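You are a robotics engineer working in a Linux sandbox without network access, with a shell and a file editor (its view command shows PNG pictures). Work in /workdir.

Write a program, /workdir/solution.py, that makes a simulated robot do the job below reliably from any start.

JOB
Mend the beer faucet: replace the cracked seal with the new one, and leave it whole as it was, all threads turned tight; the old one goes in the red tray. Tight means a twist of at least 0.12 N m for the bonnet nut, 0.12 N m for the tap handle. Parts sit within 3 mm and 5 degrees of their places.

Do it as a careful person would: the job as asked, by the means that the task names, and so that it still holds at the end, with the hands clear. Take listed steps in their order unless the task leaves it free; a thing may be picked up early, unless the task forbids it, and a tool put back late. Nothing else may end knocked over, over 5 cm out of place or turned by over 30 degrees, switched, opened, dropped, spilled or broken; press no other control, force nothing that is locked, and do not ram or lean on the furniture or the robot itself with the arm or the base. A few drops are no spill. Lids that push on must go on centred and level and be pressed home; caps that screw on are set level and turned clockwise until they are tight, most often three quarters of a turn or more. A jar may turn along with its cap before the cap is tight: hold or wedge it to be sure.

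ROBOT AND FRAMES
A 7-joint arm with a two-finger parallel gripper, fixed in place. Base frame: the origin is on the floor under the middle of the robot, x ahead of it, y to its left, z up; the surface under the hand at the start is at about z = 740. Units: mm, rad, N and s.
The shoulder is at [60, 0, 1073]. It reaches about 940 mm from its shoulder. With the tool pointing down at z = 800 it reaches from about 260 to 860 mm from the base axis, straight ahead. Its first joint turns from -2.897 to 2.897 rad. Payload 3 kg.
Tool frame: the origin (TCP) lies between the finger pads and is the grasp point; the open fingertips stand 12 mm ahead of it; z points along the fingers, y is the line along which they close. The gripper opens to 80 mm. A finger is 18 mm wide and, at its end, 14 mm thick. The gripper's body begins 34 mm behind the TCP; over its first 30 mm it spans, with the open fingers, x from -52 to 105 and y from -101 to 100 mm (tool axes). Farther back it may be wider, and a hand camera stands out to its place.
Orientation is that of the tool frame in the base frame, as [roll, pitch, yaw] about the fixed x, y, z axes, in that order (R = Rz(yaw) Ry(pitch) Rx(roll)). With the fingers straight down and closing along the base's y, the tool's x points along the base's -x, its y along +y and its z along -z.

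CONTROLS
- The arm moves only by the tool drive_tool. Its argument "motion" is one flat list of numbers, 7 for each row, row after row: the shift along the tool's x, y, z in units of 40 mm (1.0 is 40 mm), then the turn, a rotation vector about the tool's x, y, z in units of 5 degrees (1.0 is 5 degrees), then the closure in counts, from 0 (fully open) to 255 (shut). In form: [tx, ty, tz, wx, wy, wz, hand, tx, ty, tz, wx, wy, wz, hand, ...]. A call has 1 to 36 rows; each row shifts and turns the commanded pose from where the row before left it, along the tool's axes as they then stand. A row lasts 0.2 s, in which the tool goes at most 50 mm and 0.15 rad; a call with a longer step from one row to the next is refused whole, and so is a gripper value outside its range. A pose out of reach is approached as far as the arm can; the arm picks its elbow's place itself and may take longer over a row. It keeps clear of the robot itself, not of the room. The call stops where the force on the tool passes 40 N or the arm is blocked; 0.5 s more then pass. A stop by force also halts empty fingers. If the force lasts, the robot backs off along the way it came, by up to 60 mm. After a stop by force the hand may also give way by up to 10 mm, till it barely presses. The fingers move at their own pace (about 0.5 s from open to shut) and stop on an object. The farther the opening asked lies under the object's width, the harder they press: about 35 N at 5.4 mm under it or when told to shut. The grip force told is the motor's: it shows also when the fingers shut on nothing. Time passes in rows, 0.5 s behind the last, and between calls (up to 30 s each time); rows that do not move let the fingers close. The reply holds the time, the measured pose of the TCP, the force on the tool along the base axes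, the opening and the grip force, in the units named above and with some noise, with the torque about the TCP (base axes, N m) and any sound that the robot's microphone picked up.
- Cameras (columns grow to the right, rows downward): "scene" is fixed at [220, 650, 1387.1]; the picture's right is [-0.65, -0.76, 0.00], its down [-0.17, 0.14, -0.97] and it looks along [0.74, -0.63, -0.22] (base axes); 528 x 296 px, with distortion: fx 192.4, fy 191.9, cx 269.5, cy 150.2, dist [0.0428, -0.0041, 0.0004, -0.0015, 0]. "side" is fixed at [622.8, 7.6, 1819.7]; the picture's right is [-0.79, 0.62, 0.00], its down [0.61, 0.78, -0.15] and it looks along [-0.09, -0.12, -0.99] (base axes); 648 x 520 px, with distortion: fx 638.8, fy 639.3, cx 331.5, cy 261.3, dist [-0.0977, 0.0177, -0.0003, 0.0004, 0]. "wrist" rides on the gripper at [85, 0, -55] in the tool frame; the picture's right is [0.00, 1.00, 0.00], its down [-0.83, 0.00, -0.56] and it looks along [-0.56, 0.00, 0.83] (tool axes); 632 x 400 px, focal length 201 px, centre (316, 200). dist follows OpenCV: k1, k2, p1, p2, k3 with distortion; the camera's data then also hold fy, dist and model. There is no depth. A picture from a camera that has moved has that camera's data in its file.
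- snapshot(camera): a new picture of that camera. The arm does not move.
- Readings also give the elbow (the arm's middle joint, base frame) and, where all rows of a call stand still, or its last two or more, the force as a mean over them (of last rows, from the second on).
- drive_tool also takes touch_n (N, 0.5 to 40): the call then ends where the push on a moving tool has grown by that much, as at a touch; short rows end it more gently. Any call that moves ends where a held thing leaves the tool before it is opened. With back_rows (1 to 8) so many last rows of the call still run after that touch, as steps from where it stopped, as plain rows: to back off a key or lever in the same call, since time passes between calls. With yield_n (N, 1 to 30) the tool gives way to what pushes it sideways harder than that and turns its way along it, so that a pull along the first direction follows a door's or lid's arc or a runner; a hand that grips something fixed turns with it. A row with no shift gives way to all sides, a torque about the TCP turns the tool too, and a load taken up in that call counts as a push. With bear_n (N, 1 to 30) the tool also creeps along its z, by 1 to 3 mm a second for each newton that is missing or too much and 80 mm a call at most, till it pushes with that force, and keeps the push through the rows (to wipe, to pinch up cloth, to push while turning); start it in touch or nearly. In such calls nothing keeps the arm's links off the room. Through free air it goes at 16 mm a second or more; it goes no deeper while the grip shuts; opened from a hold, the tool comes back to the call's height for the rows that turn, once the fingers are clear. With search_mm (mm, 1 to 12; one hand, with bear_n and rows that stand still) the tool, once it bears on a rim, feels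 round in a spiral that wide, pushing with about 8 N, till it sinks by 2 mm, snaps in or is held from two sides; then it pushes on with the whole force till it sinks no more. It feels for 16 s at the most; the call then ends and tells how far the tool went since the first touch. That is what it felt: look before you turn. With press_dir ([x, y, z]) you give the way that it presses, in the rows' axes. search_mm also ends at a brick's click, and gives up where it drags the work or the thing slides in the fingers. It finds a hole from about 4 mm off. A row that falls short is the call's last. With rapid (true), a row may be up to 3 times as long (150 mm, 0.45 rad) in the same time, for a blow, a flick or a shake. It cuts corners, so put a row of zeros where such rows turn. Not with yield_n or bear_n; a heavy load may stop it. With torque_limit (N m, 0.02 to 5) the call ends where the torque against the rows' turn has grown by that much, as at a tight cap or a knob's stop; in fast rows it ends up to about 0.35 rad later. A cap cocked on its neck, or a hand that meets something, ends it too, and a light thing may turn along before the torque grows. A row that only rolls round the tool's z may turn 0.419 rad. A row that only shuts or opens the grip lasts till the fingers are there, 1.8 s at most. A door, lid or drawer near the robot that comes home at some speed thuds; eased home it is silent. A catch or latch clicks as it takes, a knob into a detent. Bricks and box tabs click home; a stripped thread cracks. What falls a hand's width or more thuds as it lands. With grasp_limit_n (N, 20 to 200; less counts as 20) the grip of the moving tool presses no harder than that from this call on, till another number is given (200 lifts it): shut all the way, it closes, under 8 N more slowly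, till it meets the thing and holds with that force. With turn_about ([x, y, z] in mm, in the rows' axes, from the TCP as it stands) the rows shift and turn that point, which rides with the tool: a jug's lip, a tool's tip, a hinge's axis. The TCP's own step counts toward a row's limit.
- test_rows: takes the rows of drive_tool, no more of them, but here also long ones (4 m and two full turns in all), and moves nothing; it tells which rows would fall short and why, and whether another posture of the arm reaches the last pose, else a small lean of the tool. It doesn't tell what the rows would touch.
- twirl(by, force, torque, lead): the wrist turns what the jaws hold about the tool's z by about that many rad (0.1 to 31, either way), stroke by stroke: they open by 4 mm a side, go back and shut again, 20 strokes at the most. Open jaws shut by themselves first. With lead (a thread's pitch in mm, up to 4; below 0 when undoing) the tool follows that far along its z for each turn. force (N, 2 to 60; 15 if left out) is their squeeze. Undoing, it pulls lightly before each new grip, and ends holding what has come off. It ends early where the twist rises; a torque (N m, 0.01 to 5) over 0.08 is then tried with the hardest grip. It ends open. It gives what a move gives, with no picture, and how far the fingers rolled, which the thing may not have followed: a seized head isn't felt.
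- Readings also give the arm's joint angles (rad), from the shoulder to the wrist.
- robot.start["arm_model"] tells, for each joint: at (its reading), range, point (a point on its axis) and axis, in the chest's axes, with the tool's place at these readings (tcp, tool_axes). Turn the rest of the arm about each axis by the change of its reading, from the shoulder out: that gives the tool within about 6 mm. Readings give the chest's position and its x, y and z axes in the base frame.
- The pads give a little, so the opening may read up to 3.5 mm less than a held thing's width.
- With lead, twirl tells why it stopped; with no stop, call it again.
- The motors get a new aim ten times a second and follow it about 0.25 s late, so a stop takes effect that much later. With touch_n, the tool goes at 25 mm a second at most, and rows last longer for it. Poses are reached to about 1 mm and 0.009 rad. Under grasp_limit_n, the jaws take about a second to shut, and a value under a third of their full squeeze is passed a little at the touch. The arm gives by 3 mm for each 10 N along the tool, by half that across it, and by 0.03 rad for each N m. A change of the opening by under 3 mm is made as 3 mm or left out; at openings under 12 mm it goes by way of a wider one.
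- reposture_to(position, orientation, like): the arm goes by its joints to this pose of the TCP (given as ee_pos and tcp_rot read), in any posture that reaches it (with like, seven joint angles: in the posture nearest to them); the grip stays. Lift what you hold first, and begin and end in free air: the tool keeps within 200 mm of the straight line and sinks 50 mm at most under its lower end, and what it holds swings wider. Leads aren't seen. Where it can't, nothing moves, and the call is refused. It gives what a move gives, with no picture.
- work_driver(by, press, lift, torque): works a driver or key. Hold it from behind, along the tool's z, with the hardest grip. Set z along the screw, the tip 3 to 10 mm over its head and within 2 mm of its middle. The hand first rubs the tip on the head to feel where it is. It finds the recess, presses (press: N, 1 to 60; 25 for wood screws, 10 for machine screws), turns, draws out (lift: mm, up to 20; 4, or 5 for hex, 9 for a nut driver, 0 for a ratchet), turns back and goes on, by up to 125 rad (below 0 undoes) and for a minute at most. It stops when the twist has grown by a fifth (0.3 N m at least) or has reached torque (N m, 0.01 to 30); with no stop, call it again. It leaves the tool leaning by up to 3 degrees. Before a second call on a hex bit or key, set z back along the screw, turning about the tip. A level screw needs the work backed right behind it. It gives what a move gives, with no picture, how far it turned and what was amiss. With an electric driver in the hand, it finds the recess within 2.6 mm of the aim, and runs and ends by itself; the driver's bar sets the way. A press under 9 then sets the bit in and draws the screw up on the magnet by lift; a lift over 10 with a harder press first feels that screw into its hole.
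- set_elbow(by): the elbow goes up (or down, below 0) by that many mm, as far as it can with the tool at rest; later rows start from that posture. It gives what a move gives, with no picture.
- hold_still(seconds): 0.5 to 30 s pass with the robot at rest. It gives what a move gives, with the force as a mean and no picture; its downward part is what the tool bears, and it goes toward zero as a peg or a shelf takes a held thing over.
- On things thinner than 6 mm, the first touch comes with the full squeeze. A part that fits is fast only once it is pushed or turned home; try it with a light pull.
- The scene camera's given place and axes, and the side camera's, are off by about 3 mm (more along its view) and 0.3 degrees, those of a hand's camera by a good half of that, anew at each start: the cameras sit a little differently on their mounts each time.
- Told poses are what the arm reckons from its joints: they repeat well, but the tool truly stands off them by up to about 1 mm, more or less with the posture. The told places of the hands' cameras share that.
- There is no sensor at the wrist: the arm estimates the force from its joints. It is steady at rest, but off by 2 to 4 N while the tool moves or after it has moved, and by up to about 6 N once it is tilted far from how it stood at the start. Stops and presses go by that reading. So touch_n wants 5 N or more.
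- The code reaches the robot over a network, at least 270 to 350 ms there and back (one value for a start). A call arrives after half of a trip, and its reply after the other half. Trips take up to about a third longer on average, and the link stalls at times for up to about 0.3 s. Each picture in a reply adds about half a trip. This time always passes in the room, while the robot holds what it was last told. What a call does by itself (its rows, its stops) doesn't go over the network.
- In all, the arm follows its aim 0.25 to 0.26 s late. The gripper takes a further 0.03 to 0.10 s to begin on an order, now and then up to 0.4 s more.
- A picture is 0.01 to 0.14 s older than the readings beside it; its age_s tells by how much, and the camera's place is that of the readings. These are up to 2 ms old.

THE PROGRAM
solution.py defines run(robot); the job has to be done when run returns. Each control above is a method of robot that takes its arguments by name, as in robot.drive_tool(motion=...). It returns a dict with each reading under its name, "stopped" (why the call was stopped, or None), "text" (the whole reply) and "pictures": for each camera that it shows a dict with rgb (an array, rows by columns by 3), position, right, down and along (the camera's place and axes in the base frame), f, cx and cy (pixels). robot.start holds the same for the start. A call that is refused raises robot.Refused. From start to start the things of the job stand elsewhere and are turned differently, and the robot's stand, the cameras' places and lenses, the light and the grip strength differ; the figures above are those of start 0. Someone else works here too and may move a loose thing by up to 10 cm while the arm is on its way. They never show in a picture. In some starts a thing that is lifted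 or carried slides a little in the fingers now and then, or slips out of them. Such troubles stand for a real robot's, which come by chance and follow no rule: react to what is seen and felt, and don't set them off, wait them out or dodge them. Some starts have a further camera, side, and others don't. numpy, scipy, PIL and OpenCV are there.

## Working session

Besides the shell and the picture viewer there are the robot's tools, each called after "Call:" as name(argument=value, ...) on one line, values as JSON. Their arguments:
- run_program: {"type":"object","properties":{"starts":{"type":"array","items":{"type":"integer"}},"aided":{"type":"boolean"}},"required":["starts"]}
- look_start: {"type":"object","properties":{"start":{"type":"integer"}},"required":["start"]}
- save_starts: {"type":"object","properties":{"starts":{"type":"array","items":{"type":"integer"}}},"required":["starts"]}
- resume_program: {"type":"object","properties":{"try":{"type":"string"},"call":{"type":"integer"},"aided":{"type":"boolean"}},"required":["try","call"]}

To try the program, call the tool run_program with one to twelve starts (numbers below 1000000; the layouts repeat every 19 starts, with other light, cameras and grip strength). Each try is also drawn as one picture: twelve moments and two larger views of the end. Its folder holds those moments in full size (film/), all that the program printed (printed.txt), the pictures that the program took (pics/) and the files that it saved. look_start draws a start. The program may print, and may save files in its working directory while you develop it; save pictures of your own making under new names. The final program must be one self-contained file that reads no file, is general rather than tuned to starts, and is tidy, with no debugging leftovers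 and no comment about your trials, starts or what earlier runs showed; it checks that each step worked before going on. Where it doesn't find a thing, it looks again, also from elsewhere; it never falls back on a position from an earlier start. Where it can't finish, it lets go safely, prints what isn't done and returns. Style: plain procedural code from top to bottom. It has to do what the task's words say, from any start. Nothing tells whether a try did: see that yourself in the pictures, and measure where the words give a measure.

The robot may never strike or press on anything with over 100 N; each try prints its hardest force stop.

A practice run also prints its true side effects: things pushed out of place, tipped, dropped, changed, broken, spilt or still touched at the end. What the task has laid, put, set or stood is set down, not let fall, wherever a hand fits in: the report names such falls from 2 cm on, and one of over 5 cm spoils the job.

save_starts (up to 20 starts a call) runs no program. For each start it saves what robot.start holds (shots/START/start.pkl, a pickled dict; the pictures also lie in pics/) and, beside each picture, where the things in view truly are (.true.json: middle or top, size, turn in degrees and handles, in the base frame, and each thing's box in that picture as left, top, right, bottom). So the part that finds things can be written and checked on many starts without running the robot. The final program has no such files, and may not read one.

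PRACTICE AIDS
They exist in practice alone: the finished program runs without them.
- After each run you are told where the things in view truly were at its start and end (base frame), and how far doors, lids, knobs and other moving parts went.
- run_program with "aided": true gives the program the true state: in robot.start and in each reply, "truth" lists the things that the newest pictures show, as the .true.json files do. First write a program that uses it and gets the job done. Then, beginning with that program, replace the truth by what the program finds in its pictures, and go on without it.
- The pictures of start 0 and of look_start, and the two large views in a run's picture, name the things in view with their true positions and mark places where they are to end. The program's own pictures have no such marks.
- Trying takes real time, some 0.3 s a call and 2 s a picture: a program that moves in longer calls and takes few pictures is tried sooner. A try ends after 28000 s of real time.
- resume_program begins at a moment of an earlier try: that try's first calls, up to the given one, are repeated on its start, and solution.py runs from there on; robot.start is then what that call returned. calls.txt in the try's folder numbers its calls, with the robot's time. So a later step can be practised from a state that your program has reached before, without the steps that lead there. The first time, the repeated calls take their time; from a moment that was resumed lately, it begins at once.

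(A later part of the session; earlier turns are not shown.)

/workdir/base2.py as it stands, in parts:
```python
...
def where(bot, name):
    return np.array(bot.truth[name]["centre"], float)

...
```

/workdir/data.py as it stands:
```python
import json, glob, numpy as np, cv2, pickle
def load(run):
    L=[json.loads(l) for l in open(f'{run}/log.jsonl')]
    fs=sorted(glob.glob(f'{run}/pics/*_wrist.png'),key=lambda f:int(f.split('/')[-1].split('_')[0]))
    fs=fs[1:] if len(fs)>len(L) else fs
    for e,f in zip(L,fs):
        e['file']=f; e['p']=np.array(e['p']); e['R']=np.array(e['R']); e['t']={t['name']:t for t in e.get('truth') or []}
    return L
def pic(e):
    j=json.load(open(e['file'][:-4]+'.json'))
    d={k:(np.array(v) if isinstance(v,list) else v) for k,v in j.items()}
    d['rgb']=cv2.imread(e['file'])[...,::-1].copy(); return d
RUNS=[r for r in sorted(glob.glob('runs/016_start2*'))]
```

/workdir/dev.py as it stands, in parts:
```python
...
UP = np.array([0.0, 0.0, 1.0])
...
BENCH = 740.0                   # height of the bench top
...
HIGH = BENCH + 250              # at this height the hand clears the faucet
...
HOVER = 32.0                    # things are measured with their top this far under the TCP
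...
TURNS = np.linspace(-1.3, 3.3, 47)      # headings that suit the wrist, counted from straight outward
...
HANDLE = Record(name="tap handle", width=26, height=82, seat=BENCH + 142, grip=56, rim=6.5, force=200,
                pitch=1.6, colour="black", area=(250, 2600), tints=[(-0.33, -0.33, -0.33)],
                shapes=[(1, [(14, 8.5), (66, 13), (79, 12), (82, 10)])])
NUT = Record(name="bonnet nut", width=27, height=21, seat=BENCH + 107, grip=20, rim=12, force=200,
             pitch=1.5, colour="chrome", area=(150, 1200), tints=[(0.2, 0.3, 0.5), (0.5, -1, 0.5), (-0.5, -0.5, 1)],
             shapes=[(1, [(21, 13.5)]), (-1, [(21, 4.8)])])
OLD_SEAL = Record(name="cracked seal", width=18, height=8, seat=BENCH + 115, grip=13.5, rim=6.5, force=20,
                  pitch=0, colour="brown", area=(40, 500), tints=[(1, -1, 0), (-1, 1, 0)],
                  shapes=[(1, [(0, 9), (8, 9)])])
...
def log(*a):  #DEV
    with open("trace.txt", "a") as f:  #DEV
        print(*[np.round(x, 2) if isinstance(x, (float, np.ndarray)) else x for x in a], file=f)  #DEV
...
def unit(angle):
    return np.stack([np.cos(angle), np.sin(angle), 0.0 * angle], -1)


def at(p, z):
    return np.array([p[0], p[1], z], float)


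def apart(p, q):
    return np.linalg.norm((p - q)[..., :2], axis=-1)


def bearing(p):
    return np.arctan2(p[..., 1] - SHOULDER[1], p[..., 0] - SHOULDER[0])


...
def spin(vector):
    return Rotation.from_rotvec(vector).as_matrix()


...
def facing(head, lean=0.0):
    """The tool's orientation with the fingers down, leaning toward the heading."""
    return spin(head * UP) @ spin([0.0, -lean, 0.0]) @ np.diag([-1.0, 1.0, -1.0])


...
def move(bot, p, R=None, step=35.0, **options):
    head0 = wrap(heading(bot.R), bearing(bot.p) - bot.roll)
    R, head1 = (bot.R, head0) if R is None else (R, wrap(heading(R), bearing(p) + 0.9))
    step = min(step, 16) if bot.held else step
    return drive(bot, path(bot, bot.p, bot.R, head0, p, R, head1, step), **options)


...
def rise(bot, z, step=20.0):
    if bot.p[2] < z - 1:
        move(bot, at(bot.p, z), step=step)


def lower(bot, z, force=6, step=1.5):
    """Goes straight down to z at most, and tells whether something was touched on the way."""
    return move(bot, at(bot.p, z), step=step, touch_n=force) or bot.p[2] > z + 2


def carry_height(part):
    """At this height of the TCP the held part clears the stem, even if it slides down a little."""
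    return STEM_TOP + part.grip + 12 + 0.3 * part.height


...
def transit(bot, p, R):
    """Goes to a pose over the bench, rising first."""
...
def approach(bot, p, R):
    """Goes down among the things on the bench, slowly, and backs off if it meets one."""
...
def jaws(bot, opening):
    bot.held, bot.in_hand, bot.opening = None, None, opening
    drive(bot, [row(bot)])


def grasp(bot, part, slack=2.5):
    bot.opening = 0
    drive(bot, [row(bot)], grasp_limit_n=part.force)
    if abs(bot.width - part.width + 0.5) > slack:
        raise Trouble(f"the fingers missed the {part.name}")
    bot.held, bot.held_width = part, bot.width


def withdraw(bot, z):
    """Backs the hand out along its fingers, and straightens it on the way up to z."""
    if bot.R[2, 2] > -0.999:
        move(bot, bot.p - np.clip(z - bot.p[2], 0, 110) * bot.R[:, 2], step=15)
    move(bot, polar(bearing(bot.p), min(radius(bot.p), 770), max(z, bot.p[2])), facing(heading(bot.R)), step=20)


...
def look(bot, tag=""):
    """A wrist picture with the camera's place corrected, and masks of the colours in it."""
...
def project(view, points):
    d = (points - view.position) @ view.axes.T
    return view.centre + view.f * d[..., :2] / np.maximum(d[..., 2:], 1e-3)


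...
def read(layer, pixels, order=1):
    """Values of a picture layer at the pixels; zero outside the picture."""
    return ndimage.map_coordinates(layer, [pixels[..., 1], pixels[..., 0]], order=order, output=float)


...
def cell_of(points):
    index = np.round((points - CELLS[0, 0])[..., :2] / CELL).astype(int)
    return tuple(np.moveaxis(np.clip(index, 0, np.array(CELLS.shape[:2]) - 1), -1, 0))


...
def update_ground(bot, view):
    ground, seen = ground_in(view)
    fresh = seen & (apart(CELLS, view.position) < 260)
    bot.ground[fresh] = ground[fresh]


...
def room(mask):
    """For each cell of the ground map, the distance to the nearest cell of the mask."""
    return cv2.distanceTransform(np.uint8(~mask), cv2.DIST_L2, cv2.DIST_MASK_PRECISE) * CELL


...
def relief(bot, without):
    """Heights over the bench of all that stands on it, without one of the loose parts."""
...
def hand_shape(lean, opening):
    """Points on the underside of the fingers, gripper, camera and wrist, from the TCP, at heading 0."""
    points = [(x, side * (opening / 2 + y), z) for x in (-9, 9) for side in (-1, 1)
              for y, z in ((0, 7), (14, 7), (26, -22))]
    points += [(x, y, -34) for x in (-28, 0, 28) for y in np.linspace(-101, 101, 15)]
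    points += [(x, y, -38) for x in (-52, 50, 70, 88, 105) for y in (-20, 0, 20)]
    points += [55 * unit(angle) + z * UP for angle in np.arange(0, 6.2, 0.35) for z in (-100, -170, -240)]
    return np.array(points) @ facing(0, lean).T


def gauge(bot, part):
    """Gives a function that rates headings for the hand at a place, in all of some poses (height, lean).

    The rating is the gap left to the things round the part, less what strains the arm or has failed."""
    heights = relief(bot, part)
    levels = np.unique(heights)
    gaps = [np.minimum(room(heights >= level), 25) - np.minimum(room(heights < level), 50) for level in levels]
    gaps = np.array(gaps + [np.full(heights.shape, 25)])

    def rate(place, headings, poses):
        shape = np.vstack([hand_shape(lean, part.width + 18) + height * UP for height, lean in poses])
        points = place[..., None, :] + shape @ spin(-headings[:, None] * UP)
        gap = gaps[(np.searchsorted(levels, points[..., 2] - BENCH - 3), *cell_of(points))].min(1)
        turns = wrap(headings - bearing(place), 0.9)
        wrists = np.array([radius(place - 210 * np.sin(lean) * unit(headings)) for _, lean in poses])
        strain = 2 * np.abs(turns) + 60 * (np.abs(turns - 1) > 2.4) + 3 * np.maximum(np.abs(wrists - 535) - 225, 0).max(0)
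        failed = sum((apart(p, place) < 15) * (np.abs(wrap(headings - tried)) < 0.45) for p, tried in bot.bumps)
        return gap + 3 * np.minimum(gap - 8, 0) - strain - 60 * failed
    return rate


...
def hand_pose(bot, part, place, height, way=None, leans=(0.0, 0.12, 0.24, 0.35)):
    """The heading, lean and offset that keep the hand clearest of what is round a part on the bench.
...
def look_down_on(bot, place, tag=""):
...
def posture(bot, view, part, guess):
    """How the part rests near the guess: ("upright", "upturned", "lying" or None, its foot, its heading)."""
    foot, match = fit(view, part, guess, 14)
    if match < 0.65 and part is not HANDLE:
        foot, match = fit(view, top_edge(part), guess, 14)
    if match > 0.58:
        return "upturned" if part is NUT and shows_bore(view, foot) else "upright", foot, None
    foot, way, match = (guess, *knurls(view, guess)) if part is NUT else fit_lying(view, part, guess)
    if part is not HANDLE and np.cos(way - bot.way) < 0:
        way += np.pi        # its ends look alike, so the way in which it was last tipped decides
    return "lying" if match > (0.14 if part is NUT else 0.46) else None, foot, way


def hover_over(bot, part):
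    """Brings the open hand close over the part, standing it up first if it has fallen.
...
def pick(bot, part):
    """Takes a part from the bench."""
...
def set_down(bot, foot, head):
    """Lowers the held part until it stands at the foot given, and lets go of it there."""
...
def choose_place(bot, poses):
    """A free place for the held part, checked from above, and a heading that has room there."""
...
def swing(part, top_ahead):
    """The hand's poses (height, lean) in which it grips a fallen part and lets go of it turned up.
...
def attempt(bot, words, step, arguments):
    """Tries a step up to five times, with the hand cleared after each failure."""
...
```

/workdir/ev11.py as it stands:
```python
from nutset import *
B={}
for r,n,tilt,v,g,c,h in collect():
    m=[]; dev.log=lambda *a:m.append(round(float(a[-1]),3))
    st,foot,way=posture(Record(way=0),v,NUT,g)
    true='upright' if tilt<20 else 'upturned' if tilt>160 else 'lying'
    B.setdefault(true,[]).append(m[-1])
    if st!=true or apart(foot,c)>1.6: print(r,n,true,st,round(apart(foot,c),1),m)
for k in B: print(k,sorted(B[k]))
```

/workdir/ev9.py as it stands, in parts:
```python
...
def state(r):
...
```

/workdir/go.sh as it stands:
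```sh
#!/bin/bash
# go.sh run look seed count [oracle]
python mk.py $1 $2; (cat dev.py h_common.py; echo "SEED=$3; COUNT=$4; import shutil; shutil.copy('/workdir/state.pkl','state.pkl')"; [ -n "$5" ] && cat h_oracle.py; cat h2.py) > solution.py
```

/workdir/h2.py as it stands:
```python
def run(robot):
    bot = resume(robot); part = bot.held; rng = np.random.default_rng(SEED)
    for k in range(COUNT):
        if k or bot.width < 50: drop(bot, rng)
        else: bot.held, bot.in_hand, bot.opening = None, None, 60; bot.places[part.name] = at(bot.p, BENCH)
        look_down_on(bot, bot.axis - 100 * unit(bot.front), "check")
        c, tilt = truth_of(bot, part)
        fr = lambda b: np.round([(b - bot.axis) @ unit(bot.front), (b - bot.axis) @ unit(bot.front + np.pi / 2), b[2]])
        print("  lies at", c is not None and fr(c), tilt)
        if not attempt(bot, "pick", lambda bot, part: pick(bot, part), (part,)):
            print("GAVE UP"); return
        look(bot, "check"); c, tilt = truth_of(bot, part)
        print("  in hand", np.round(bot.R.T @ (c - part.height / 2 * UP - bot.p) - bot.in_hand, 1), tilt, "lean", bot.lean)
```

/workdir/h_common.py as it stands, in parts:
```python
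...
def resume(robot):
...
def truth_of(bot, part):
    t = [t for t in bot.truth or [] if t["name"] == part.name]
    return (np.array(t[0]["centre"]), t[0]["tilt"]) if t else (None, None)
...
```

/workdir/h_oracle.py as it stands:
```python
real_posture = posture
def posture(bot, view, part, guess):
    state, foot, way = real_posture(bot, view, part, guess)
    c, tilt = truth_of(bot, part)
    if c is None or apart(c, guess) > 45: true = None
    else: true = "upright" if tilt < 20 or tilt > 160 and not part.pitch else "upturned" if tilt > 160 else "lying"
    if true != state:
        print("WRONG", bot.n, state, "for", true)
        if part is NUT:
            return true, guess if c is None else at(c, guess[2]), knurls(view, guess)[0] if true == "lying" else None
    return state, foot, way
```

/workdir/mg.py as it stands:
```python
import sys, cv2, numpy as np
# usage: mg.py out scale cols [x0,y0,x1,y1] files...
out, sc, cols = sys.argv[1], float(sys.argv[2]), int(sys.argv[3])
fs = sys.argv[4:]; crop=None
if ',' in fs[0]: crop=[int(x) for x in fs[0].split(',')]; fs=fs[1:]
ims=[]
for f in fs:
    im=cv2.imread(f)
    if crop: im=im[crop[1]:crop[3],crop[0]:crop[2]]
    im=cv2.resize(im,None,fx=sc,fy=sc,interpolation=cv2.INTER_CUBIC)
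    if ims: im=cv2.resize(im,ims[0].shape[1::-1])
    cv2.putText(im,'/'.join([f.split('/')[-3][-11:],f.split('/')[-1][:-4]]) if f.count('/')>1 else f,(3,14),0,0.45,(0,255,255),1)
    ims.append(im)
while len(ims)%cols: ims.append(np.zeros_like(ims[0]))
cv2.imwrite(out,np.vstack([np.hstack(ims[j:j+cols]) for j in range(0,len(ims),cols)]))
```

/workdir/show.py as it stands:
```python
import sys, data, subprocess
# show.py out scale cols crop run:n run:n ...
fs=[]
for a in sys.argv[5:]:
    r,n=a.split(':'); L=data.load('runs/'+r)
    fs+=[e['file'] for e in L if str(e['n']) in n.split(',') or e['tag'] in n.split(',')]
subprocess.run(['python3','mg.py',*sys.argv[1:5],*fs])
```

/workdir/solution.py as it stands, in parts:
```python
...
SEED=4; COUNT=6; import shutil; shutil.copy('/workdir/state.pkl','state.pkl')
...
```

View /workdir/v/a.png

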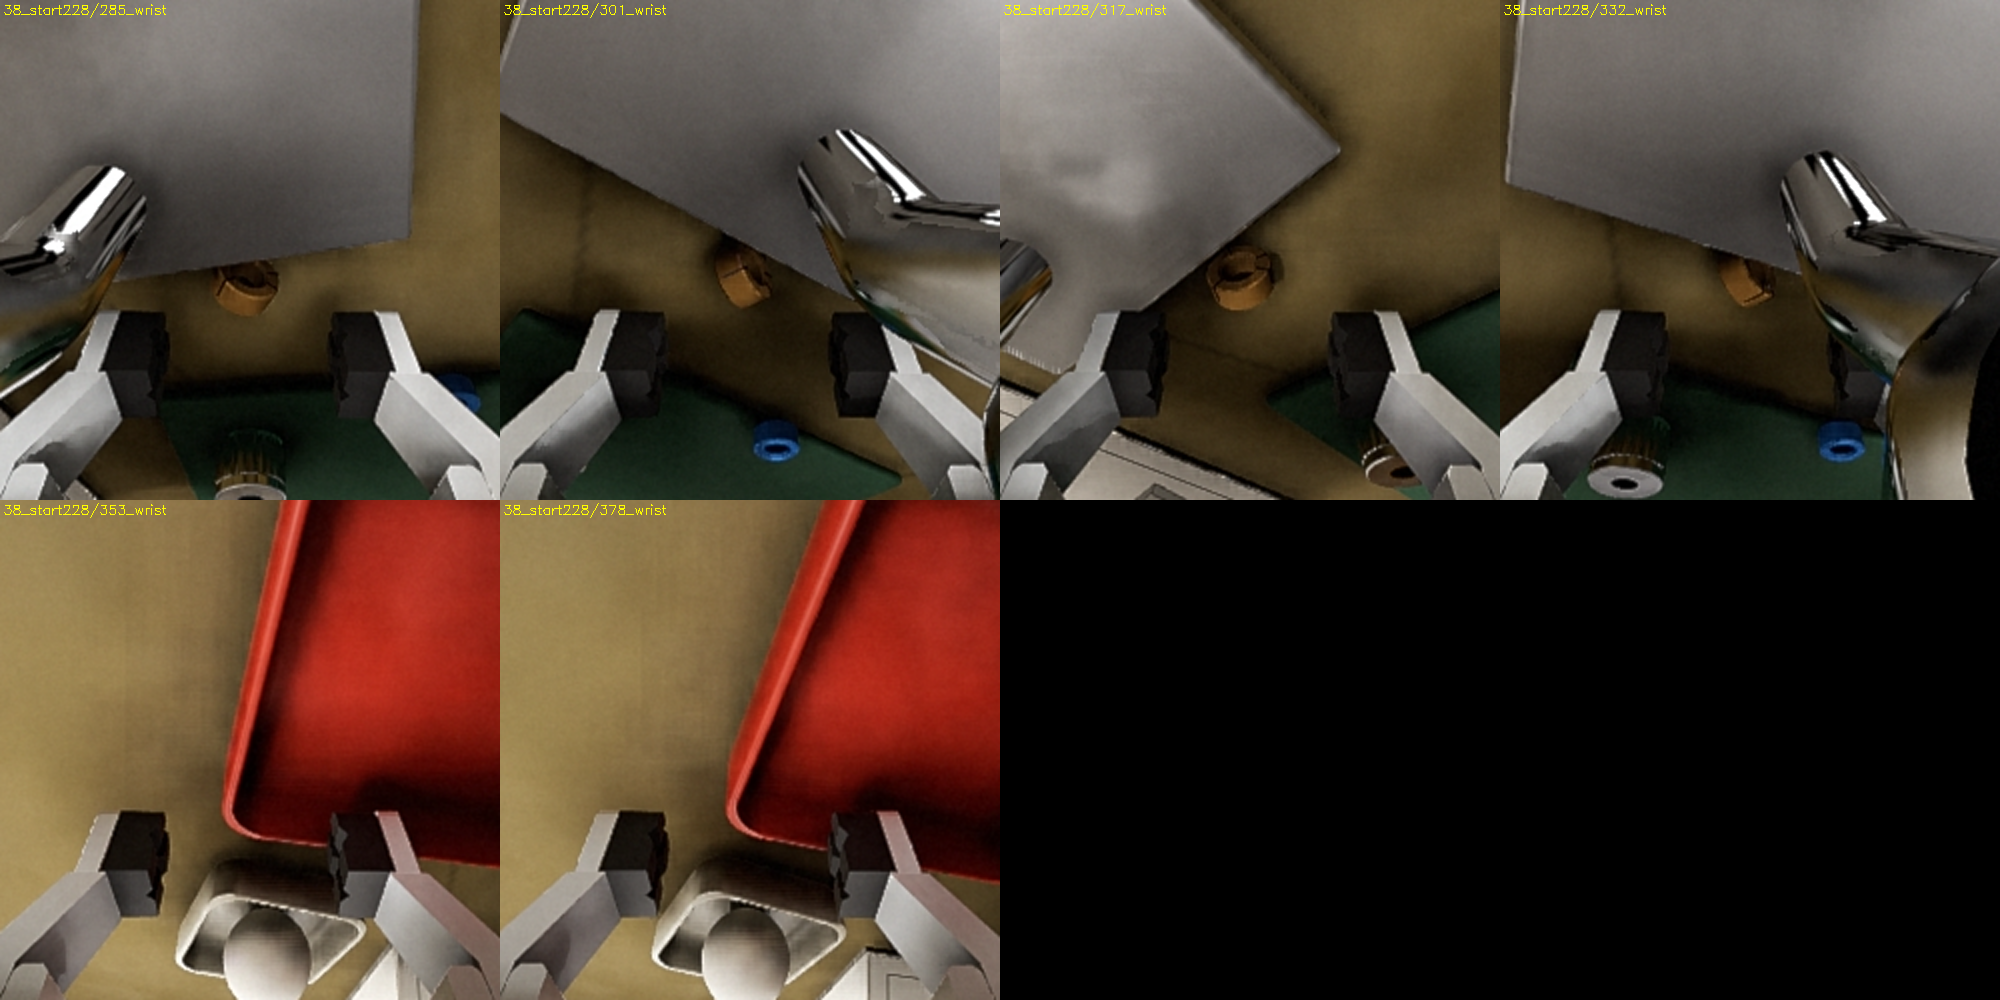

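```bash
cd /workdir && awk "/LOOK 26 /{f=1} /posture/{if(f)exit} f" runs/038_start228/trace.txt | grep fit | awk '{print $NF}' | sort -n | tail -1; python - <<'EOF'
s=open('dev.py').read()
def rep(a,b,n=1):
    global s
    assert s.count(a)==n,(a,s.count(a))
    s=s.replace(a,b)
rep('''        gap = gaps[(np.searchsorted(levels, points[..., 2] - BENCH - 3), *cell_of(points))].min(1)
''','''        heights = points[..., 2] - BENCH
        gap = gaps[(np.searchsorted(levels, heights - 3), *cell_of(points))]
        tips, rest = (np.where(which, gap, 25).min(1) for which in (heights < 25, heights >= 25))
''')
rep('''        return gap + 3 * np.minimum(gap - 8, 0) - strain - 60 * failed''','''        return gap.min(1) + 6 * np.minimum(tips - 7, 0) + 3 * np.minimum(rest - 8, 0) - strain - 60 * failed''')
rep('''    heights = relief(bot, part)
    levels = np.unique(heights)
    gaps = [np.minimum(room(heights >= level), 25) - np.minimum(room(heights < level), 50) for level in levels]
    gaps = np.array(gaps + [np.full(heights.shape, 25)])
''','''    land = relief(bot, part)
    levels = np.unique(land)
    gaps = [np.minimum(room(land >= level), 25) - np.minimum(room(land < level), 50) for level in levels]
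    gaps = np.array(gaps + [np.full(land.shape, 25)])
''')
rep("for y, z in ((0, 7), (14, 7), (26, -22))","for y, z in ((0, 12), (14, 12), (26, -22))") if False else None
rep("else 0.46) else None","else 0.5) else None")
open('dev.py','w').write(s)
EOF
cat > t3.py <<'EOF'
from ev9 import *
bot,L,V=state('runs/038_start228'); dev.log=print
update_ground(bot,V(L[1]))
for P,p,w,g in ((OLD_SEAL,[695.7,-69.9,740],0.1,13),(OLD_SEAL,[695.7,-69.9,740],None,13.5)):
    print(hand_pose(bot,P,np.array(p),g,w))
    h=bearing(np.array(p))+TURNS
    for lean in (-0.4,-0.2,0,0.24): print(lean,np.round(gauge(bot,P)(np.array(p)+5*unit(h),h,[(g,lean)])).astype(int))
EOF
python t3.py
```

```text
0.5
  heading 0.6022166431919685 0.0 5 -91.5649218127464
(np.float64(0.4926990816987241), 0.0, array([4.41, 2.37, 0.  ]))
-0.4 [-270 -278 -298 -277 -269 -269 -277 -260 -269 -276 -268 -260 -235 -201 -194 -184 -173 -166 -136 -136  -89  -91  -79  -80 -160 -160 -180 -194 -213 -213 -231 -244 -255 -222 -241 -241 -241 -246 -279
 -280 -294 -294 -273 -300 -272 -249 -242]
-0.2 [-270 -291 -277 -298 -269 -262 -277 -276 -269 -276 -258 -260 -235 -220 -192 -201 -173 -156 -127  -79 -101  -93  -79  -92 -112 -170 -180 -194 -195 -204 -231 -244 -237 -237 -246 -246 -263 -272 -280
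 -273 -294 -281 -294 -281 -274 -274 -264]
0 [-278 -291 -291 -298 -296 -260 -269 -276 -258 -268 -250 -235 -225 -210 -202 -192 -180 -146 -149  -79  -79  -93  -83  -92 -102 -170 -170 -190 -182 -224 -231 -222 -244 -261 -255 -263 -280 -280 -256
 -294 -281 -302 -294 -281 -300 -266 -256]
0.24 [-275 -275 -281 -281 -288 -277 -260 -269 -276 -258 -268 -243 -221 -192 -192 -178 -158 -148 -136 -111 -137 -222 -179 -212 -190 -238 -190 -190 -205 -195 -214 -215 -253 -253 -253 -280 -280 -256 -263
 -301 -302 -294 -302 -302 -300 -257 -287]
  heading 0.6999999999999998 0.12 5 -83.22594993426415
(np.float64(0.5904824385067552), 0.12, array([4.15, 2.78, 0.  ]))
-0.4 [-270 -278 -298 -277 -269 -269 -277 -260 -269 -276 -268 -260 -235 -201 -194 -184 -173 -166 -136 -136  -89  -91  -79  -80 -160 -160 -180 -194 -213 -213 -231 -244 -255 -222 -241 -241 -241 -246 -279
 -280 -294 -294 -273 -300 -272 -249 -242]
-0.2 [-270 -291 -277 -298 -269 -262 -277 -276 -269 -276 -258 -260 -235 -220 -192 -201 -173 -156 -127  -79 -101  -93  -79  -92 -112 -170 -180 -194 -195 -204 -231 -244 -237 -237 -246 -246 -263 -272 -280
 -273 -294 -281 -294 -281 -274 -274 -264]
0 [-278 -291 -291 -298 -296 -260 -269 -276 -258 -268 -250 -235 -225 -210 -202 -192 -180 -146 -149  -79  -79  -93  -83  -92 -102 -170 -170 -190 -182 -224 -231 -222 -244 -261 -255 -263 -280 -280 -256
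 -294 -281 -302 -294 -281 -300 -266 -256]
0.24 [-275 -275 -281 -281 -288 -277 -260 -269 -276 -258 -268 -243 -221 -192 -192 -178 -158 -148 -136 -111  -71  -93  -83  -92 -112 -112 -170 -190 -205 -195 -214 -215 -253 -253 -253 -280 -280 -256 -263
 -301 -302 -294 -302 -302 -300 -257 -287]
```

```bash
cd /workdir && cat >> t3.py <<'EOF'
H=relief(bot,OLD_SEAL); i,j=cell_of(np.array(p))
img=cv2.applyColorMap(np.uint8(np.clip(np.sqrt(H[i-45:i+45,j-45:j+45])*20,0,255)),cv2.COLORMAP_JET); img=cv2.resize(img,None,fx=8,fy=8,interpolation=cv2.INTER_NEAREST)
sh=hand_shape(0,36)@spin(-0.75*UP)+5*unit(0.75)
for q in sh: cv2.circle(img,(int(364+q[1]*2),int(364+q[0]*2)),3,(255,255,255) if q[2]<0 else (0,0,0),-1)
g=cv2.resize(np.uint8(bot.ground[i-45:i+45,j-45:j+45]*80),None,fx=8,fy=8,interpolation=cv2.INTER_NEAREST)
cv2.imwrite('v/a.png',np.hstack([img,np.dstack([g]*3)]))
EOF
python t3.py >/dev/null
```

```text
(no output)
```

View /workdir/v/a.png

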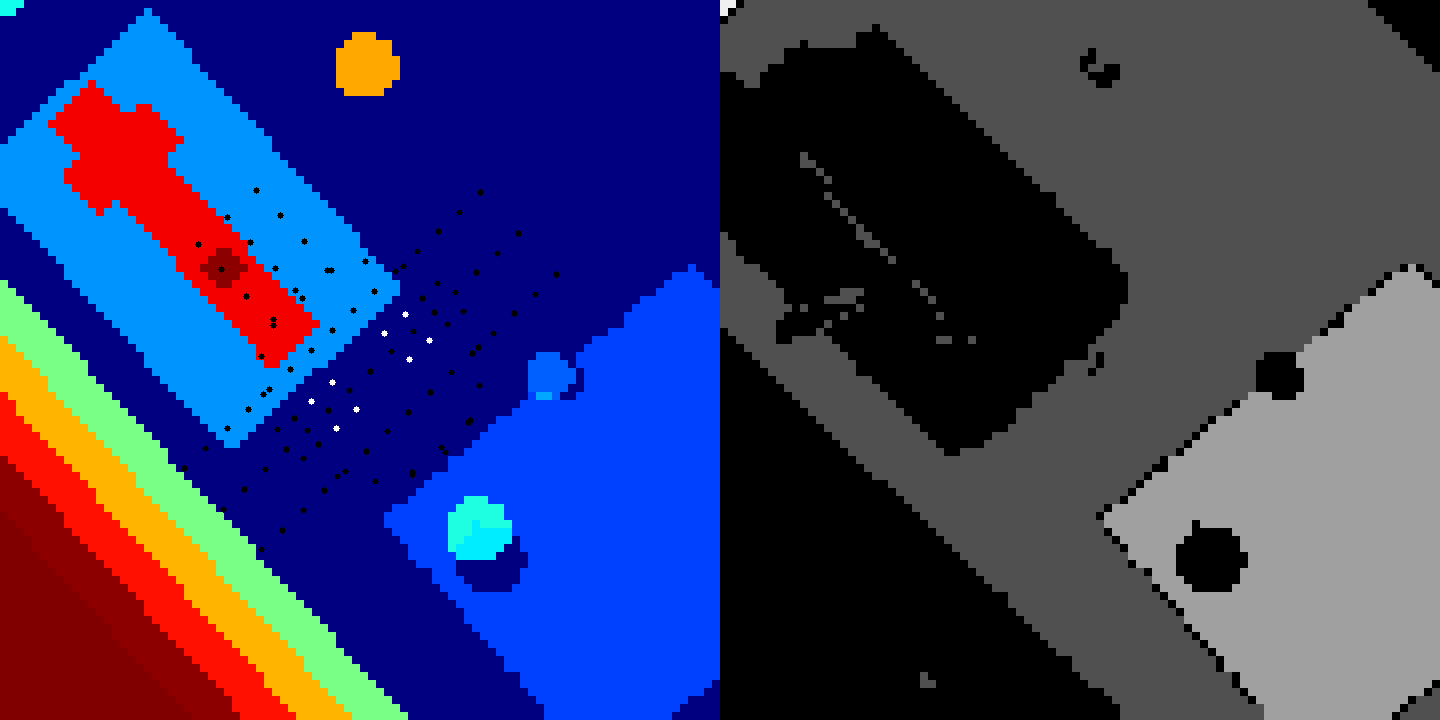

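```bash
cd /workdir && ./go.sh 027_start237 20 5 7 o
```

```text
tray cracked seal CALL 236 374.6 s snapshot {'new seal': array([187., 685., 740.]), 'bonnet nut': array([112., 736., 740.]), 'tap handle': array([282., 555., 740.])}
```

Call:
resume_program(try="027_start237", call=236, aided=true)

```text
start 237: the program ran to its end; ended at 934 s after 283 calls; force stops 0; side effects: faucet old seal on the floor; faucet scrap was pushed out of place; faucet old seal was dropped, not set down; picture: runs/039_start237/film.png
truly, at the start (base frame, mm): new seal middle [187.0, 685.0, 750.0], turned -144.0 degrees; bonnet nut middle [350.0, 647.0, 857.0], turned -45.0 degrees; tap handle middle [350.0, 647.0, 923.0], turned -45.0 degrees; faucet scrap top [481.0, 460.0, 744.0], turned -45.0 degrees
truly, at the end (base frame, mm): new seal middle [187.0, 685.0, 750.0], turned -144.0 degrees; bonnet nut middle [112.0, 736.0, 756.0], turned -120.0 degrees; tap handle middle [282.0, 555.0, 781.0], turned 171.0 degrees; cracked seal middle [1144.0, -234.0, 4.0], turned -151.0 degrees; faucet scrap top [490.0, 513.0, 744.0], turned -120.0 degrees; table football ball middle [637.0, 461.0, 761.0], turned -140.0 degrees; red tray middle [490.0, 513.0, 752.0], turned -120.0 degrees; odds dish middle [637.0, 461.0, 749.0], turned -50.0 degrees; beer faucet middle [368.0, 629.0, 819.0], turned -45.0 degrees; faucet leaflet middle [499.0, 790.0, 873.0], turned -45.0 degrees
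DROP from [-163.   70.  872.]
  lies at [-65. 160. 750.] 0
  in hand [ 1.3 -0.3 -0.3] 0 lean 0.0
DROP from [  20. -146.  840.]
  lies at [ -99. -136.  744.] 0
  in hand [-0.6 -0.1  0.4] 0 lean 0.0
DROP from [-142.   63.  876.]
  lies at [-57. 143. 750.] 0
  in hand [-0.1  0.2 -0.5] 0 lean 0.0
DROP from [  30. -136.  816.]
  lies at [ -93. -139.  744.] 180
  in hand [-0.4 -0.2  0.6] 180 lean 0.0
DROP from [-167.   79.  832.]
  lies at [-70. 164. 750.] 180
  in hand [ 0.5 -0.   0.7] 180 lean 0.0
DROP from [ 25. -97. 926.]
  lies at [  -18. -1186.     4.] 0
WRONG 40 lying for None
The cracked seal has fallen over; standing it up.
Trying to pick: the fingers missed the cracked seal.
Trying to pick: the cracked seal was not found.
Trying to pick: the cracked seal was not found.
WRONG 60 lying for None
The cracked seal has fallen over; standing it up.
Trying to pick: the cracked seal was not found.
Trying to pick: the cracked seal was not found.
GAVE UP
```

```bash
cd /workdir && cat > ev12.py <<'EOF'
# colour share inside the fitted silhouette at hover views
from ev9 import *
for r,part in (('runs/038_start228',OLD_SEAL),('runs/039_start237',OLD_SEAL),('runs/035_start228',OLD_SEAL),('runs/034_start242',HANDLE),('runs/033_start237',NUT)):
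    bot,L,V=state(r); bot.way=0; seen=set()
    for e in L:
        if e['tag']!='hover': continue
        key=tuple(np.round(e['p']/8))
        if key in seen: continue
        seen.add(key); v=V(e); g=at(e['p']+HOVER*e['R'][:,2],np.round((e['p'][2]-HOVER-part.height-740)/6)*6+740)
        st,foot,way=posture(bot,v,part,g)
        t=e['t'].get(part.name); true=t and apart(np.array(t['centre']),g)<45 and t['tilt']
        mid=foot+(part.height if st in('upright','upturned') else part.width/2)*UP
        px=project(v,mid)+np.stack(np.meshgrid(*[np.linspace(-1,1,9)]*2),-1)*0.3*part.width*v.f/((mid-v.position)@v.axes[2])
        print(r[5:],e['n'],true,st,'share %.2f'%read(getattr(v,part.colour),px,0).mean(),'red %.2f'%read(v.red,px,0).mean(),np.median(read(v.hue,px,0)).round(),np.median(read(v.sat,px,0)).round(2),np.round(bot.bench_colour,2))
EOF
python ev12.py
```

```text
038_start228 3 90 lying share 0.53 red 0.00 29.0 0.79 [39.44  0.49]
038_start228 5 90 lying share 0.86 red 0.00 31.0 0.74 [39.44  0.49]
038_start228 7 90 lying share 0.74 red 0.00 31.0 0.78 [39.44  0.49]
038_start228 9 90 None share 0.64 red 0.00 29.0 0.76 [39.44  0.49]
038_start228 16 None None share 0.17 red 0.83 2.0 0.96 [39.44  0.49]
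039_start237 4 0 upright share 0.65 red 0.00 34.0 0.71 [42.57  0.5 ]
039_start237 10 0 upright share 0.79 red 0.00 34.0 0.69 [42.57  0.5 ]
039_start237 16 0 upright share 0.49 red 0.00 33.0 0.8 [42.57  0.5 ]
039_start237 17 0 upright share 0.35 red 0.00 31.0 0.84 [42.57  0.5 ]
039_start237 23 180 upright share 0.84 red 0.00 34.0 0.7 [42.57  0.5 ]
039_start237 24 180 upright share 0.84 red 0.00 34.0 0.7 [42.57  0.5 ]
039_start237 30 180 upright share 0.62 red 0.00 34.0 0.7 [42.57  0.5 ]
039_start237 40 False lying share 0.00 red 1.00 7.0 0.92 [42.57  0.5 ]
039_start237 60 False lying share 0.00 red 1.00 7.0 0.91 [42.57  0.5 ]
035_start228 4 0 upright share 0.64 red 0.00 31.0 0.78 [39.44  0.49]
035_start228 11 False lying share 0.04 red 0.96 1.0 0.96 [39.44  0.49]
035_start228 20 0 upright share 0.64 red 0.00 31.0 0.76 [39.44  0.49]
035_start228 30 0 upright share 0.57 red 0.00 31.0 0.76 [39.44  0.49]
035_start228 45 False lying share 0.00 red 1.00 7.0 0.91 [39.44  0.49]
035_start228 56 0 upright share 0.56 red 0.00 31.0 0.77 [39.44  0.49]
034_start242 5 87 lying share 0.56 red 0.00 243.0 0.08 [41.9   0.42]
034_start242 9 87 lying share 0.88 red 0.00 246.0 0.13 [41.9   0.42]
034_start242 29 0 upright share 0.22 red 0.00 211.0 0.06 [41.9   0.42]
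034_start242 30 0 None share 0.89 red 0.00 32.0 0.31 [41.9   0.42]
034_start242 37 87 lying share 0.52 red 0.00 246.0 0.08 [41.9   0.42]
034_start242 41 87 lying share 1.00 red 0.00 242.0 0.15 [41.9   0.42]
034_start242 46 0 upright share 0.23 red 0.00 212.0 0.06 [41.9   0.42]
034_start242 52 0 upright share 0.47 red 0.00 223.0 0.06 [41.9   0.42]
033_start237 4 0 upright share 0.52 red 0.00 44.0 0.13 [42.57  0.5 ]
033_start237 5 0 upright share 0.79 red 0.00 46.0 0.12 [42.57  0.5 ]
033_start237 11 0 upright share 0.16 red 0.00 48.0 0.12 [42.57  0.5 ]
033_start237 21 180 upturned share 0.58 red 0.00 79.0 0.09 [42.57  0.5 ]
033_start237 25 180 upturned share 0.59 red 0.00 80.0 0.07 [42.57  0.5 ]
033_start237 35 0 upright share 0.40 red 0.00 47.0 0.19 [42.57  0.5 ]
033_start237 42 0 upright share 0.57 red 0.00 44.0 0.19 [42.57  0.5 ]
033_start237 43 0 upright share 0.80 red 0.00 41.0 0.19 [42.57  0.5 ]
033_start237 49 0 upright share 0.58 red 0.00 45.0 0.18 [42.57  0.5 ]
033_start237 50 0 upright share 0.84 red 0.00 43.0 0.18 [42.57  0.5 ]
```

```bash
cd /workdir && python - <<'EOF'
s=open('dev.py').read()
def rep(a,b,n=1):
    global s
    assert s.count(a)==n,(a,s.count(a))
    s=s.replace(a,b)
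rep('''    return "lying" if match > (0.14 if part is NUT else 0.5) else None, foot, way
''','''    middle = foot + part.width / 2 * UP + 0.25 * part.width * unit(np.arange(0, 6.2, 0.25))
    coloured = read(getattr(view, part.colour), project(view, middle), 0).mean()
    log("  coloured", coloured)  #DEV
    return "lying" if match > (0.14 if part is NUT else 0.45) and coloured > 0.25 else None, foot, way
''')
open('dev.py','w').write(s)
EOF
python ev12.py | cut -c1-50 | grep -v upright; python ev11.py | head -5
cat > h3.py <<'EOF'
def run(robot):
    bot = resume(robot); part = bot.held; rng = np.random.default_rng(SEED)
    for k in range(COUNT):
        rise(bot, carry_height(part))
        place, head = choose_place(bot, swing(part, True))
        bot.lean = 0.0
        head += rng.uniform(-0.6, 0.6)
        transit(bot, at(place, bot.p[2]), facing(head))
        jaws_w = bot.width
        set_down(bot, place, head); withdraw(bot, HIGH)
        foot, R, _, _ = hover_over(bot, part); rise(bot, HIGH)
        bot.opening = 40; g = foot + 14 * UP
        move(bot, at(foot, HIGH), facing(head)); approach(bot, g + 80 * UP, facing(head)); approach(bot, g + 25 * UP, facing(head, -0.85)); approach(bot, g, facing(head, -0.85))
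        grasp(bot, part); rise(bot, g[2] + 25); move(bot, bot.p, facing(head, 0.5)); lower(bot, g[2] - 12); jaws(bot, 40); withdraw(bot, HIGH)
        look_down_on(bot, foot, "check")
        c, tilt = truth_of(bot, part)
        print("  lies at", c, tilt)
        if not attempt(bot, "pick", lambda bot, part: pick(bot, part), (part,)):
            print("GAVE UP"); return
        look(bot, "check"); c, tilt = truth_of(bot, part)
        print("  in hand", np.round(bot.R.T @ (c - part.height / 2 * UP - bot.p) - bot.in_hand, 1), tilt, "lean", bot.lean)
EOF
sed -i 's/cat h2.py/cat ${H:-h2.py}/' go.sh; H=h3.py ./go.sh 027_start3 28 1 3 o
```

```text
038_start228 3 90 lying share 0.53 red 0.00 29.0 0
038_start228 5 90 lying share 0.86 red 0.00 31.0 0
038_start228 7 90 lying share 0.74 red 0.00 31.0 0
038_start228 9 90 None share 0.64 red 0.00 29.0 0.
038_start228 16 None None share 0.17 red 0.83 2.0 
039_start237 40 False None share 0.00 red 1.00 7.0
039_start237 60 False None share 0.00 red 1.00 7.0
035_start228 11 False None share 0.04 red 0.96 1.0
035_start228 45 False None share 0.00 red 1.00 7.0
034_start242 5 87 lying share 0.56 red 0.00 243.0 
034_start242 9 87 lying share 0.88 red 0.00 246.0 
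034_start242 30 0 lying share 0.89 red 0.00 32.0 0
034_start242 37 87 lying share 0.52 red 0.00 246.0
034_start242 41 87 lying share 1.00 red 0.00 242.0
033_start237 21 180 upturned share 0.58 red 0.00 7
033_start237 25 180 upturned share 0.59 red 0.00 8
025_start232 27 upright upright 1.7 [0.989, 0.149, 0.733, 0.029]
027_start242 37 upright upright 1.9 [0.945, 0.264, 0.067, 0.021]
031_start228 10 lying lying 2.1 [0.325, 0.049, 0.169, 0.414, 0.069, 0.237, 0.265, 0.48]
upright [0.006, 0.007, 0.008, 0.009, 0.009, 0.009, 0.01, 0.01, 0.011, 0.011, 0.011, 0.012, 0.012, 0.013, 0.014, 0.014, 0.014, 0.015, 0.016, 0.016, 0.017, 0.018, 0.018, 0.02, 0.02, 0.021, 0.021, 0.022, 0.023, 0.023, 0.027, 0.029, 0.03, 0.03, 0.03, 0.03, 0.035, 0.035, 0.042, 0.043, 0.046, 0.046]
upturned [0.112, 0.243, 0.247, 0.297, 0.384, 0.4, 0.412, 0.427, 0.429, 0.439, 0.448, 0.456, 0.478, 0.479, 0.48, 0.489, 0.495]
over stem new seal CALL 281 471.2 s snapshot {'bonnet nut': array([124., 500., 740.]), 'tap handle': array([ 39., 737., 740.]), 'cracked seal': array([314., 432., 740.])}
```

```bash
cd /workdir && grep -B1 -A2 -E "LOOK (29|30) " runs/034_start242/trace.txt | cut -c1-200; python - <<'EOF'
import data
L=data.load('runs/034_start242')
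for e in L[27:32]: print(e['n'],e['tag'],e['file'],e['p'],data.pic(e)['position'])
EOF
```

```text
    t312.5 p[305.7, 485.3, 853.5] r[-3.137, -0.004, -2.044] F[-1.1, -1.0, 1.3] Tz0.3 w48.1 q7 0.079 
  LOOK 29 hover new seal [190.0, 659.0, 744.0] 0; bonnet nut [315.0, 683.0, 857.0] 0; tap handle [304.0, 483.0, 781.0] 0;
  fit tap handle [303.22 482.51 740.  ] off [-2.54 -3.12] dz 3.88 match 0.83
  posture upright [303.22 482.51 740.  ] None
    t314.1 p[304.1, 482.3, 854.8] r[3.138, -0.001, -2.035] F[-1.1, -1.5, 0.5] Tz0.2 w48.1 q7 0.058 
  LOOK 30 hover new seal [190.0, 659.0, 744.0] 0; bonnet nut [315.0, 683.0, 857.0] 0; tap handle [304.0, 483.0, 781.0] 0;
  fit tap handle [303.32 482.68 740.  ] off [0.1  0.18] dz 3.89 match 0.84
  posture upright [303.32 482.68 740.  ] None
28 high runs/034_start242/pics/200_wrist.png [280.6 490.8 989.4] [ 246.3  412.6 1044.1]
29 hover runs/034_start242/pics/204_wrist.png [305.7 485.3 853.5] [266.9 409.6 909.2]
30 hover runs/034_start242/pics/206_wrist.png [304.1 482.3 854.8] [266.  406.1 910. ]
31 gripped runs/034_start242/pics/220_wrist.png [303.2 482.1 795.9] [264.8 405.7 850.6]
32 check runs/034_start242/pics/222_wrist.png [302.7 482.4 820.9] [264.5 406.6 876.1]
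```

Call:
resume_program(try="027_start3", call=281, aided=true)

```text
start 3: the program crashed; ended at 593 s after 48 calls; force stops 1, the hardest at 40 N; side effects: none; picture: runs/040_start3/film.png
truly, at the start (base frame, mm): new seal middle [48.0, 604.0, 744.0], turned -143.0 degrees; bonnet nut middle [173.0, 612.0, 857.0], turned -45.0 degrees; tap handle middle [173.0, 612.0, 923.0], turned -45.0 degrees; faucet scrap top [304.0, 424.0, 744.0], turned -45.0 degrees
truly, at the end (base frame, mm): new seal middle [176.0, 415.0, 749.0], turned -131.0 degrees; bonnet nut middle [124.0, 500.0, 750.0], turned 164.0 degrees; tap handle middle [39.0, 737.0, 787.0], turned 141.0 degrees; faucet scrap top [304.0, 424.0, 744.0], turned -45.0 degrees; red tray middle [304.0, 424.0, 752.0], turned -45.0 degrees; beer faucet middle [191.0, 595.0, 819.0], turned -45.0 degrees; odds dish middle [467.0, 447.0, 749.0], turned -43.0 degrees; table football ball middle [467.0, 447.0, 761.0], turned -133.0 degrees; bar mat middle [11.0, 732.0, 743.0], turned -45.0 degrees; faucet leaflet middle [301.0, 790.0, 873.0], turned -45.0 degrees
  lies at [ 48. 551. 749.] 90
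WRONG 6 upright for lying
  in hand [ 4.2 -0.4 -5.7] 89 lean 0.0
STOP 592.6 stopped in row 1: the force on the tool passed its limit at 40 N (the readings are from after the stop); the commanded pose is now the measured one
Traceback (most recent call last):
  File "solution.py", line 1214, in run
    set_down(bot, place, head); withdraw(bot, HIGH)
    ~~~~~~~~^^^^^^^^^^^^^^^^^^
  File "solution.py", line 844, in set_down
    jaws(bot, part.width + 20)
    ~~~~^^^^^^^^^^^^^^^^^^^^^^
  File "solution.py", line 221, in jaws
    drive(bot, [row(bot)])
    ~~~~~^^^^^^^^^^^^^^^^^
  File "solution.py", line 145, in drive
    raise Trouble(f"the arm was stopped: {reply['stopped']}")
<run_path>.Trouble: the arm was stopped: stopped in row 1: the force on the tool passed its limit at 40 N (the readings are from after the stop); the commanded pose is now the measured one
```

```bash
cd /workdir && sed -E 's/(cracked seal|bonnet nut|tap handle) \[[^;]*;//g' runs/040_start3/trace.txt | awk '/LOOK 5 /{f=1} f' | cut -c1-170; python show.py v/a.png 4 3 241,115,391,265 040_start3:5,6,7
```

```text
  LOOK 5 high new seal [48.0, 551.0, 749.0] 90;   
  blob new seal [ 48.94 554.23 744.8 ] 201.66 0.99
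  heading -0.1 0.0 0 24.8
    t547.5 p[48.2, 554.3, 989.9] r[-3.138, 0.0, -1.651] F[1.7, -1.1, 0.5] Tz-0.08 w50.8 q7 0.314 
    t556.7 p[48.0, 553.9, 779.7] r[-3.138, 0.0, -1.651] F[-0.2, -0.3, 0.7] Tz-0.03 w40.7 q7 0.632 
  LOOK 6 hover new seal [48.0, 551.0, 749.0] 90;  
  fit new seal [ 48.98 556.17 740.  ] off [0.04 1.94] dz -0.59 match 0.79
  posture upright [ 48.98 556.17 740.  ] None
    t558.6 p[49.5, 556.4, 764.8] r[3.138, 0.0, -1.649] F[-0.8, 0.0, 2.1] Tz-0.09 w25.7 q7 0.637 
    t559.7 p[49.3, 556.4, 765.8] r[3.138, 0.0, -1.649] F[-0.7, -0.3, 1.6] Tz-0.16 w22.9 q7 0.637 
    t564.1 p[49.0, 556.2, 752.1] r[3.138, 0.0, -1.649] F[0.8, -0.6, 0.2] Tz-0.13 w22.9 q7 0.661 stopped in row 18: the force on the tool changed by as much as was asked; 
## level new seal 0.1 0
    t565.1 p[49.3, 556.1, 753.1] r[3.138, 0.0, -1.658] F[-0.1, 1.4, 0.0] Tz-0.09 w22.9 q7 0.668 
    t566.3 p[49.0, 556.3, 753.1] r[-3.14, 0.0, -1.658] F[-1.4, -0.5, 0.6] Tz0.04 w17.8 q7 0.672 
  LOOK 7 gripped new seal [49.0, 552.0, 750.0] 89;  
    t568.2 p[49.0, 556.3, 778.3] r[-3.14, 0.0, -1.658] F[-0.4, 0.1, 1.8] Tz-0.08 w17.8 q7 0.641 
  LOOK 8 check new seal [49.0, 552.0, 775.0] 89;  
    t571.5 p[48.9, 556.3, 925.8] r[-3.14, -0.002, -1.66] F[1.3, 0.4, 0.5] Tz-0.08 w17.8 q7 0.421 
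    t575.3 p[171.9, 453.1, 926.0] r[3.142, 0.003, -1.808] F[-1.4, 0.9, 0.7] Tz-0.15 w17.8 q7 -0.017 
  LOOK 9 spot new seal [170.0, 449.0, 923.0] 90;   
  spot [172. 416. 740.] 0.7
    t579.3 p[171.5, 416.8, 926.2] r[3.142, -0.002, -0.597] F[0.5, 0.9, -0.2] Tz-0.06 w17.8 q7 -1.391 
    t580.4 p[171.1, 415.8, 926.1] r[3.141, -0.002, -0.588] F[-0.9, 0.6, -0.3] Tz-0.14 w17.8 q7 -1.401 
    t587.3 p[172.0, 416.6, 774.3] r[-3.142, 0.0, -0.597] F[-0.1, 0.6, 0.3] Tz-0.09 w17.8 q7 -0.675 
    t591.6 p[171.3, 416.5, 752.2] r[-3.142, 0.0, -0.597] F[-1.3, 0.0, 0.9] Tz-0.04 w17.8 q7 -0.604 stopped in row 18: the force on the tool changed by as much as was aske
  set new seal [-0.59  0.43 -0.8 ] True
    t592.6 p[170.8, 415.5, 752.0] r[-3.142, 0.0, -0.597] F[-0.3, 0.5, 1.3] Tz-0.05 w33.0 q7 -0.602 stopped in row 1: the force on the tool passed its limit at 40 N (the r
## STOP 592.6 stopped in row 1: the force on the tool passed its limit at 40 N (the readings are from after the stop); the commanded pose is now the measured one
```

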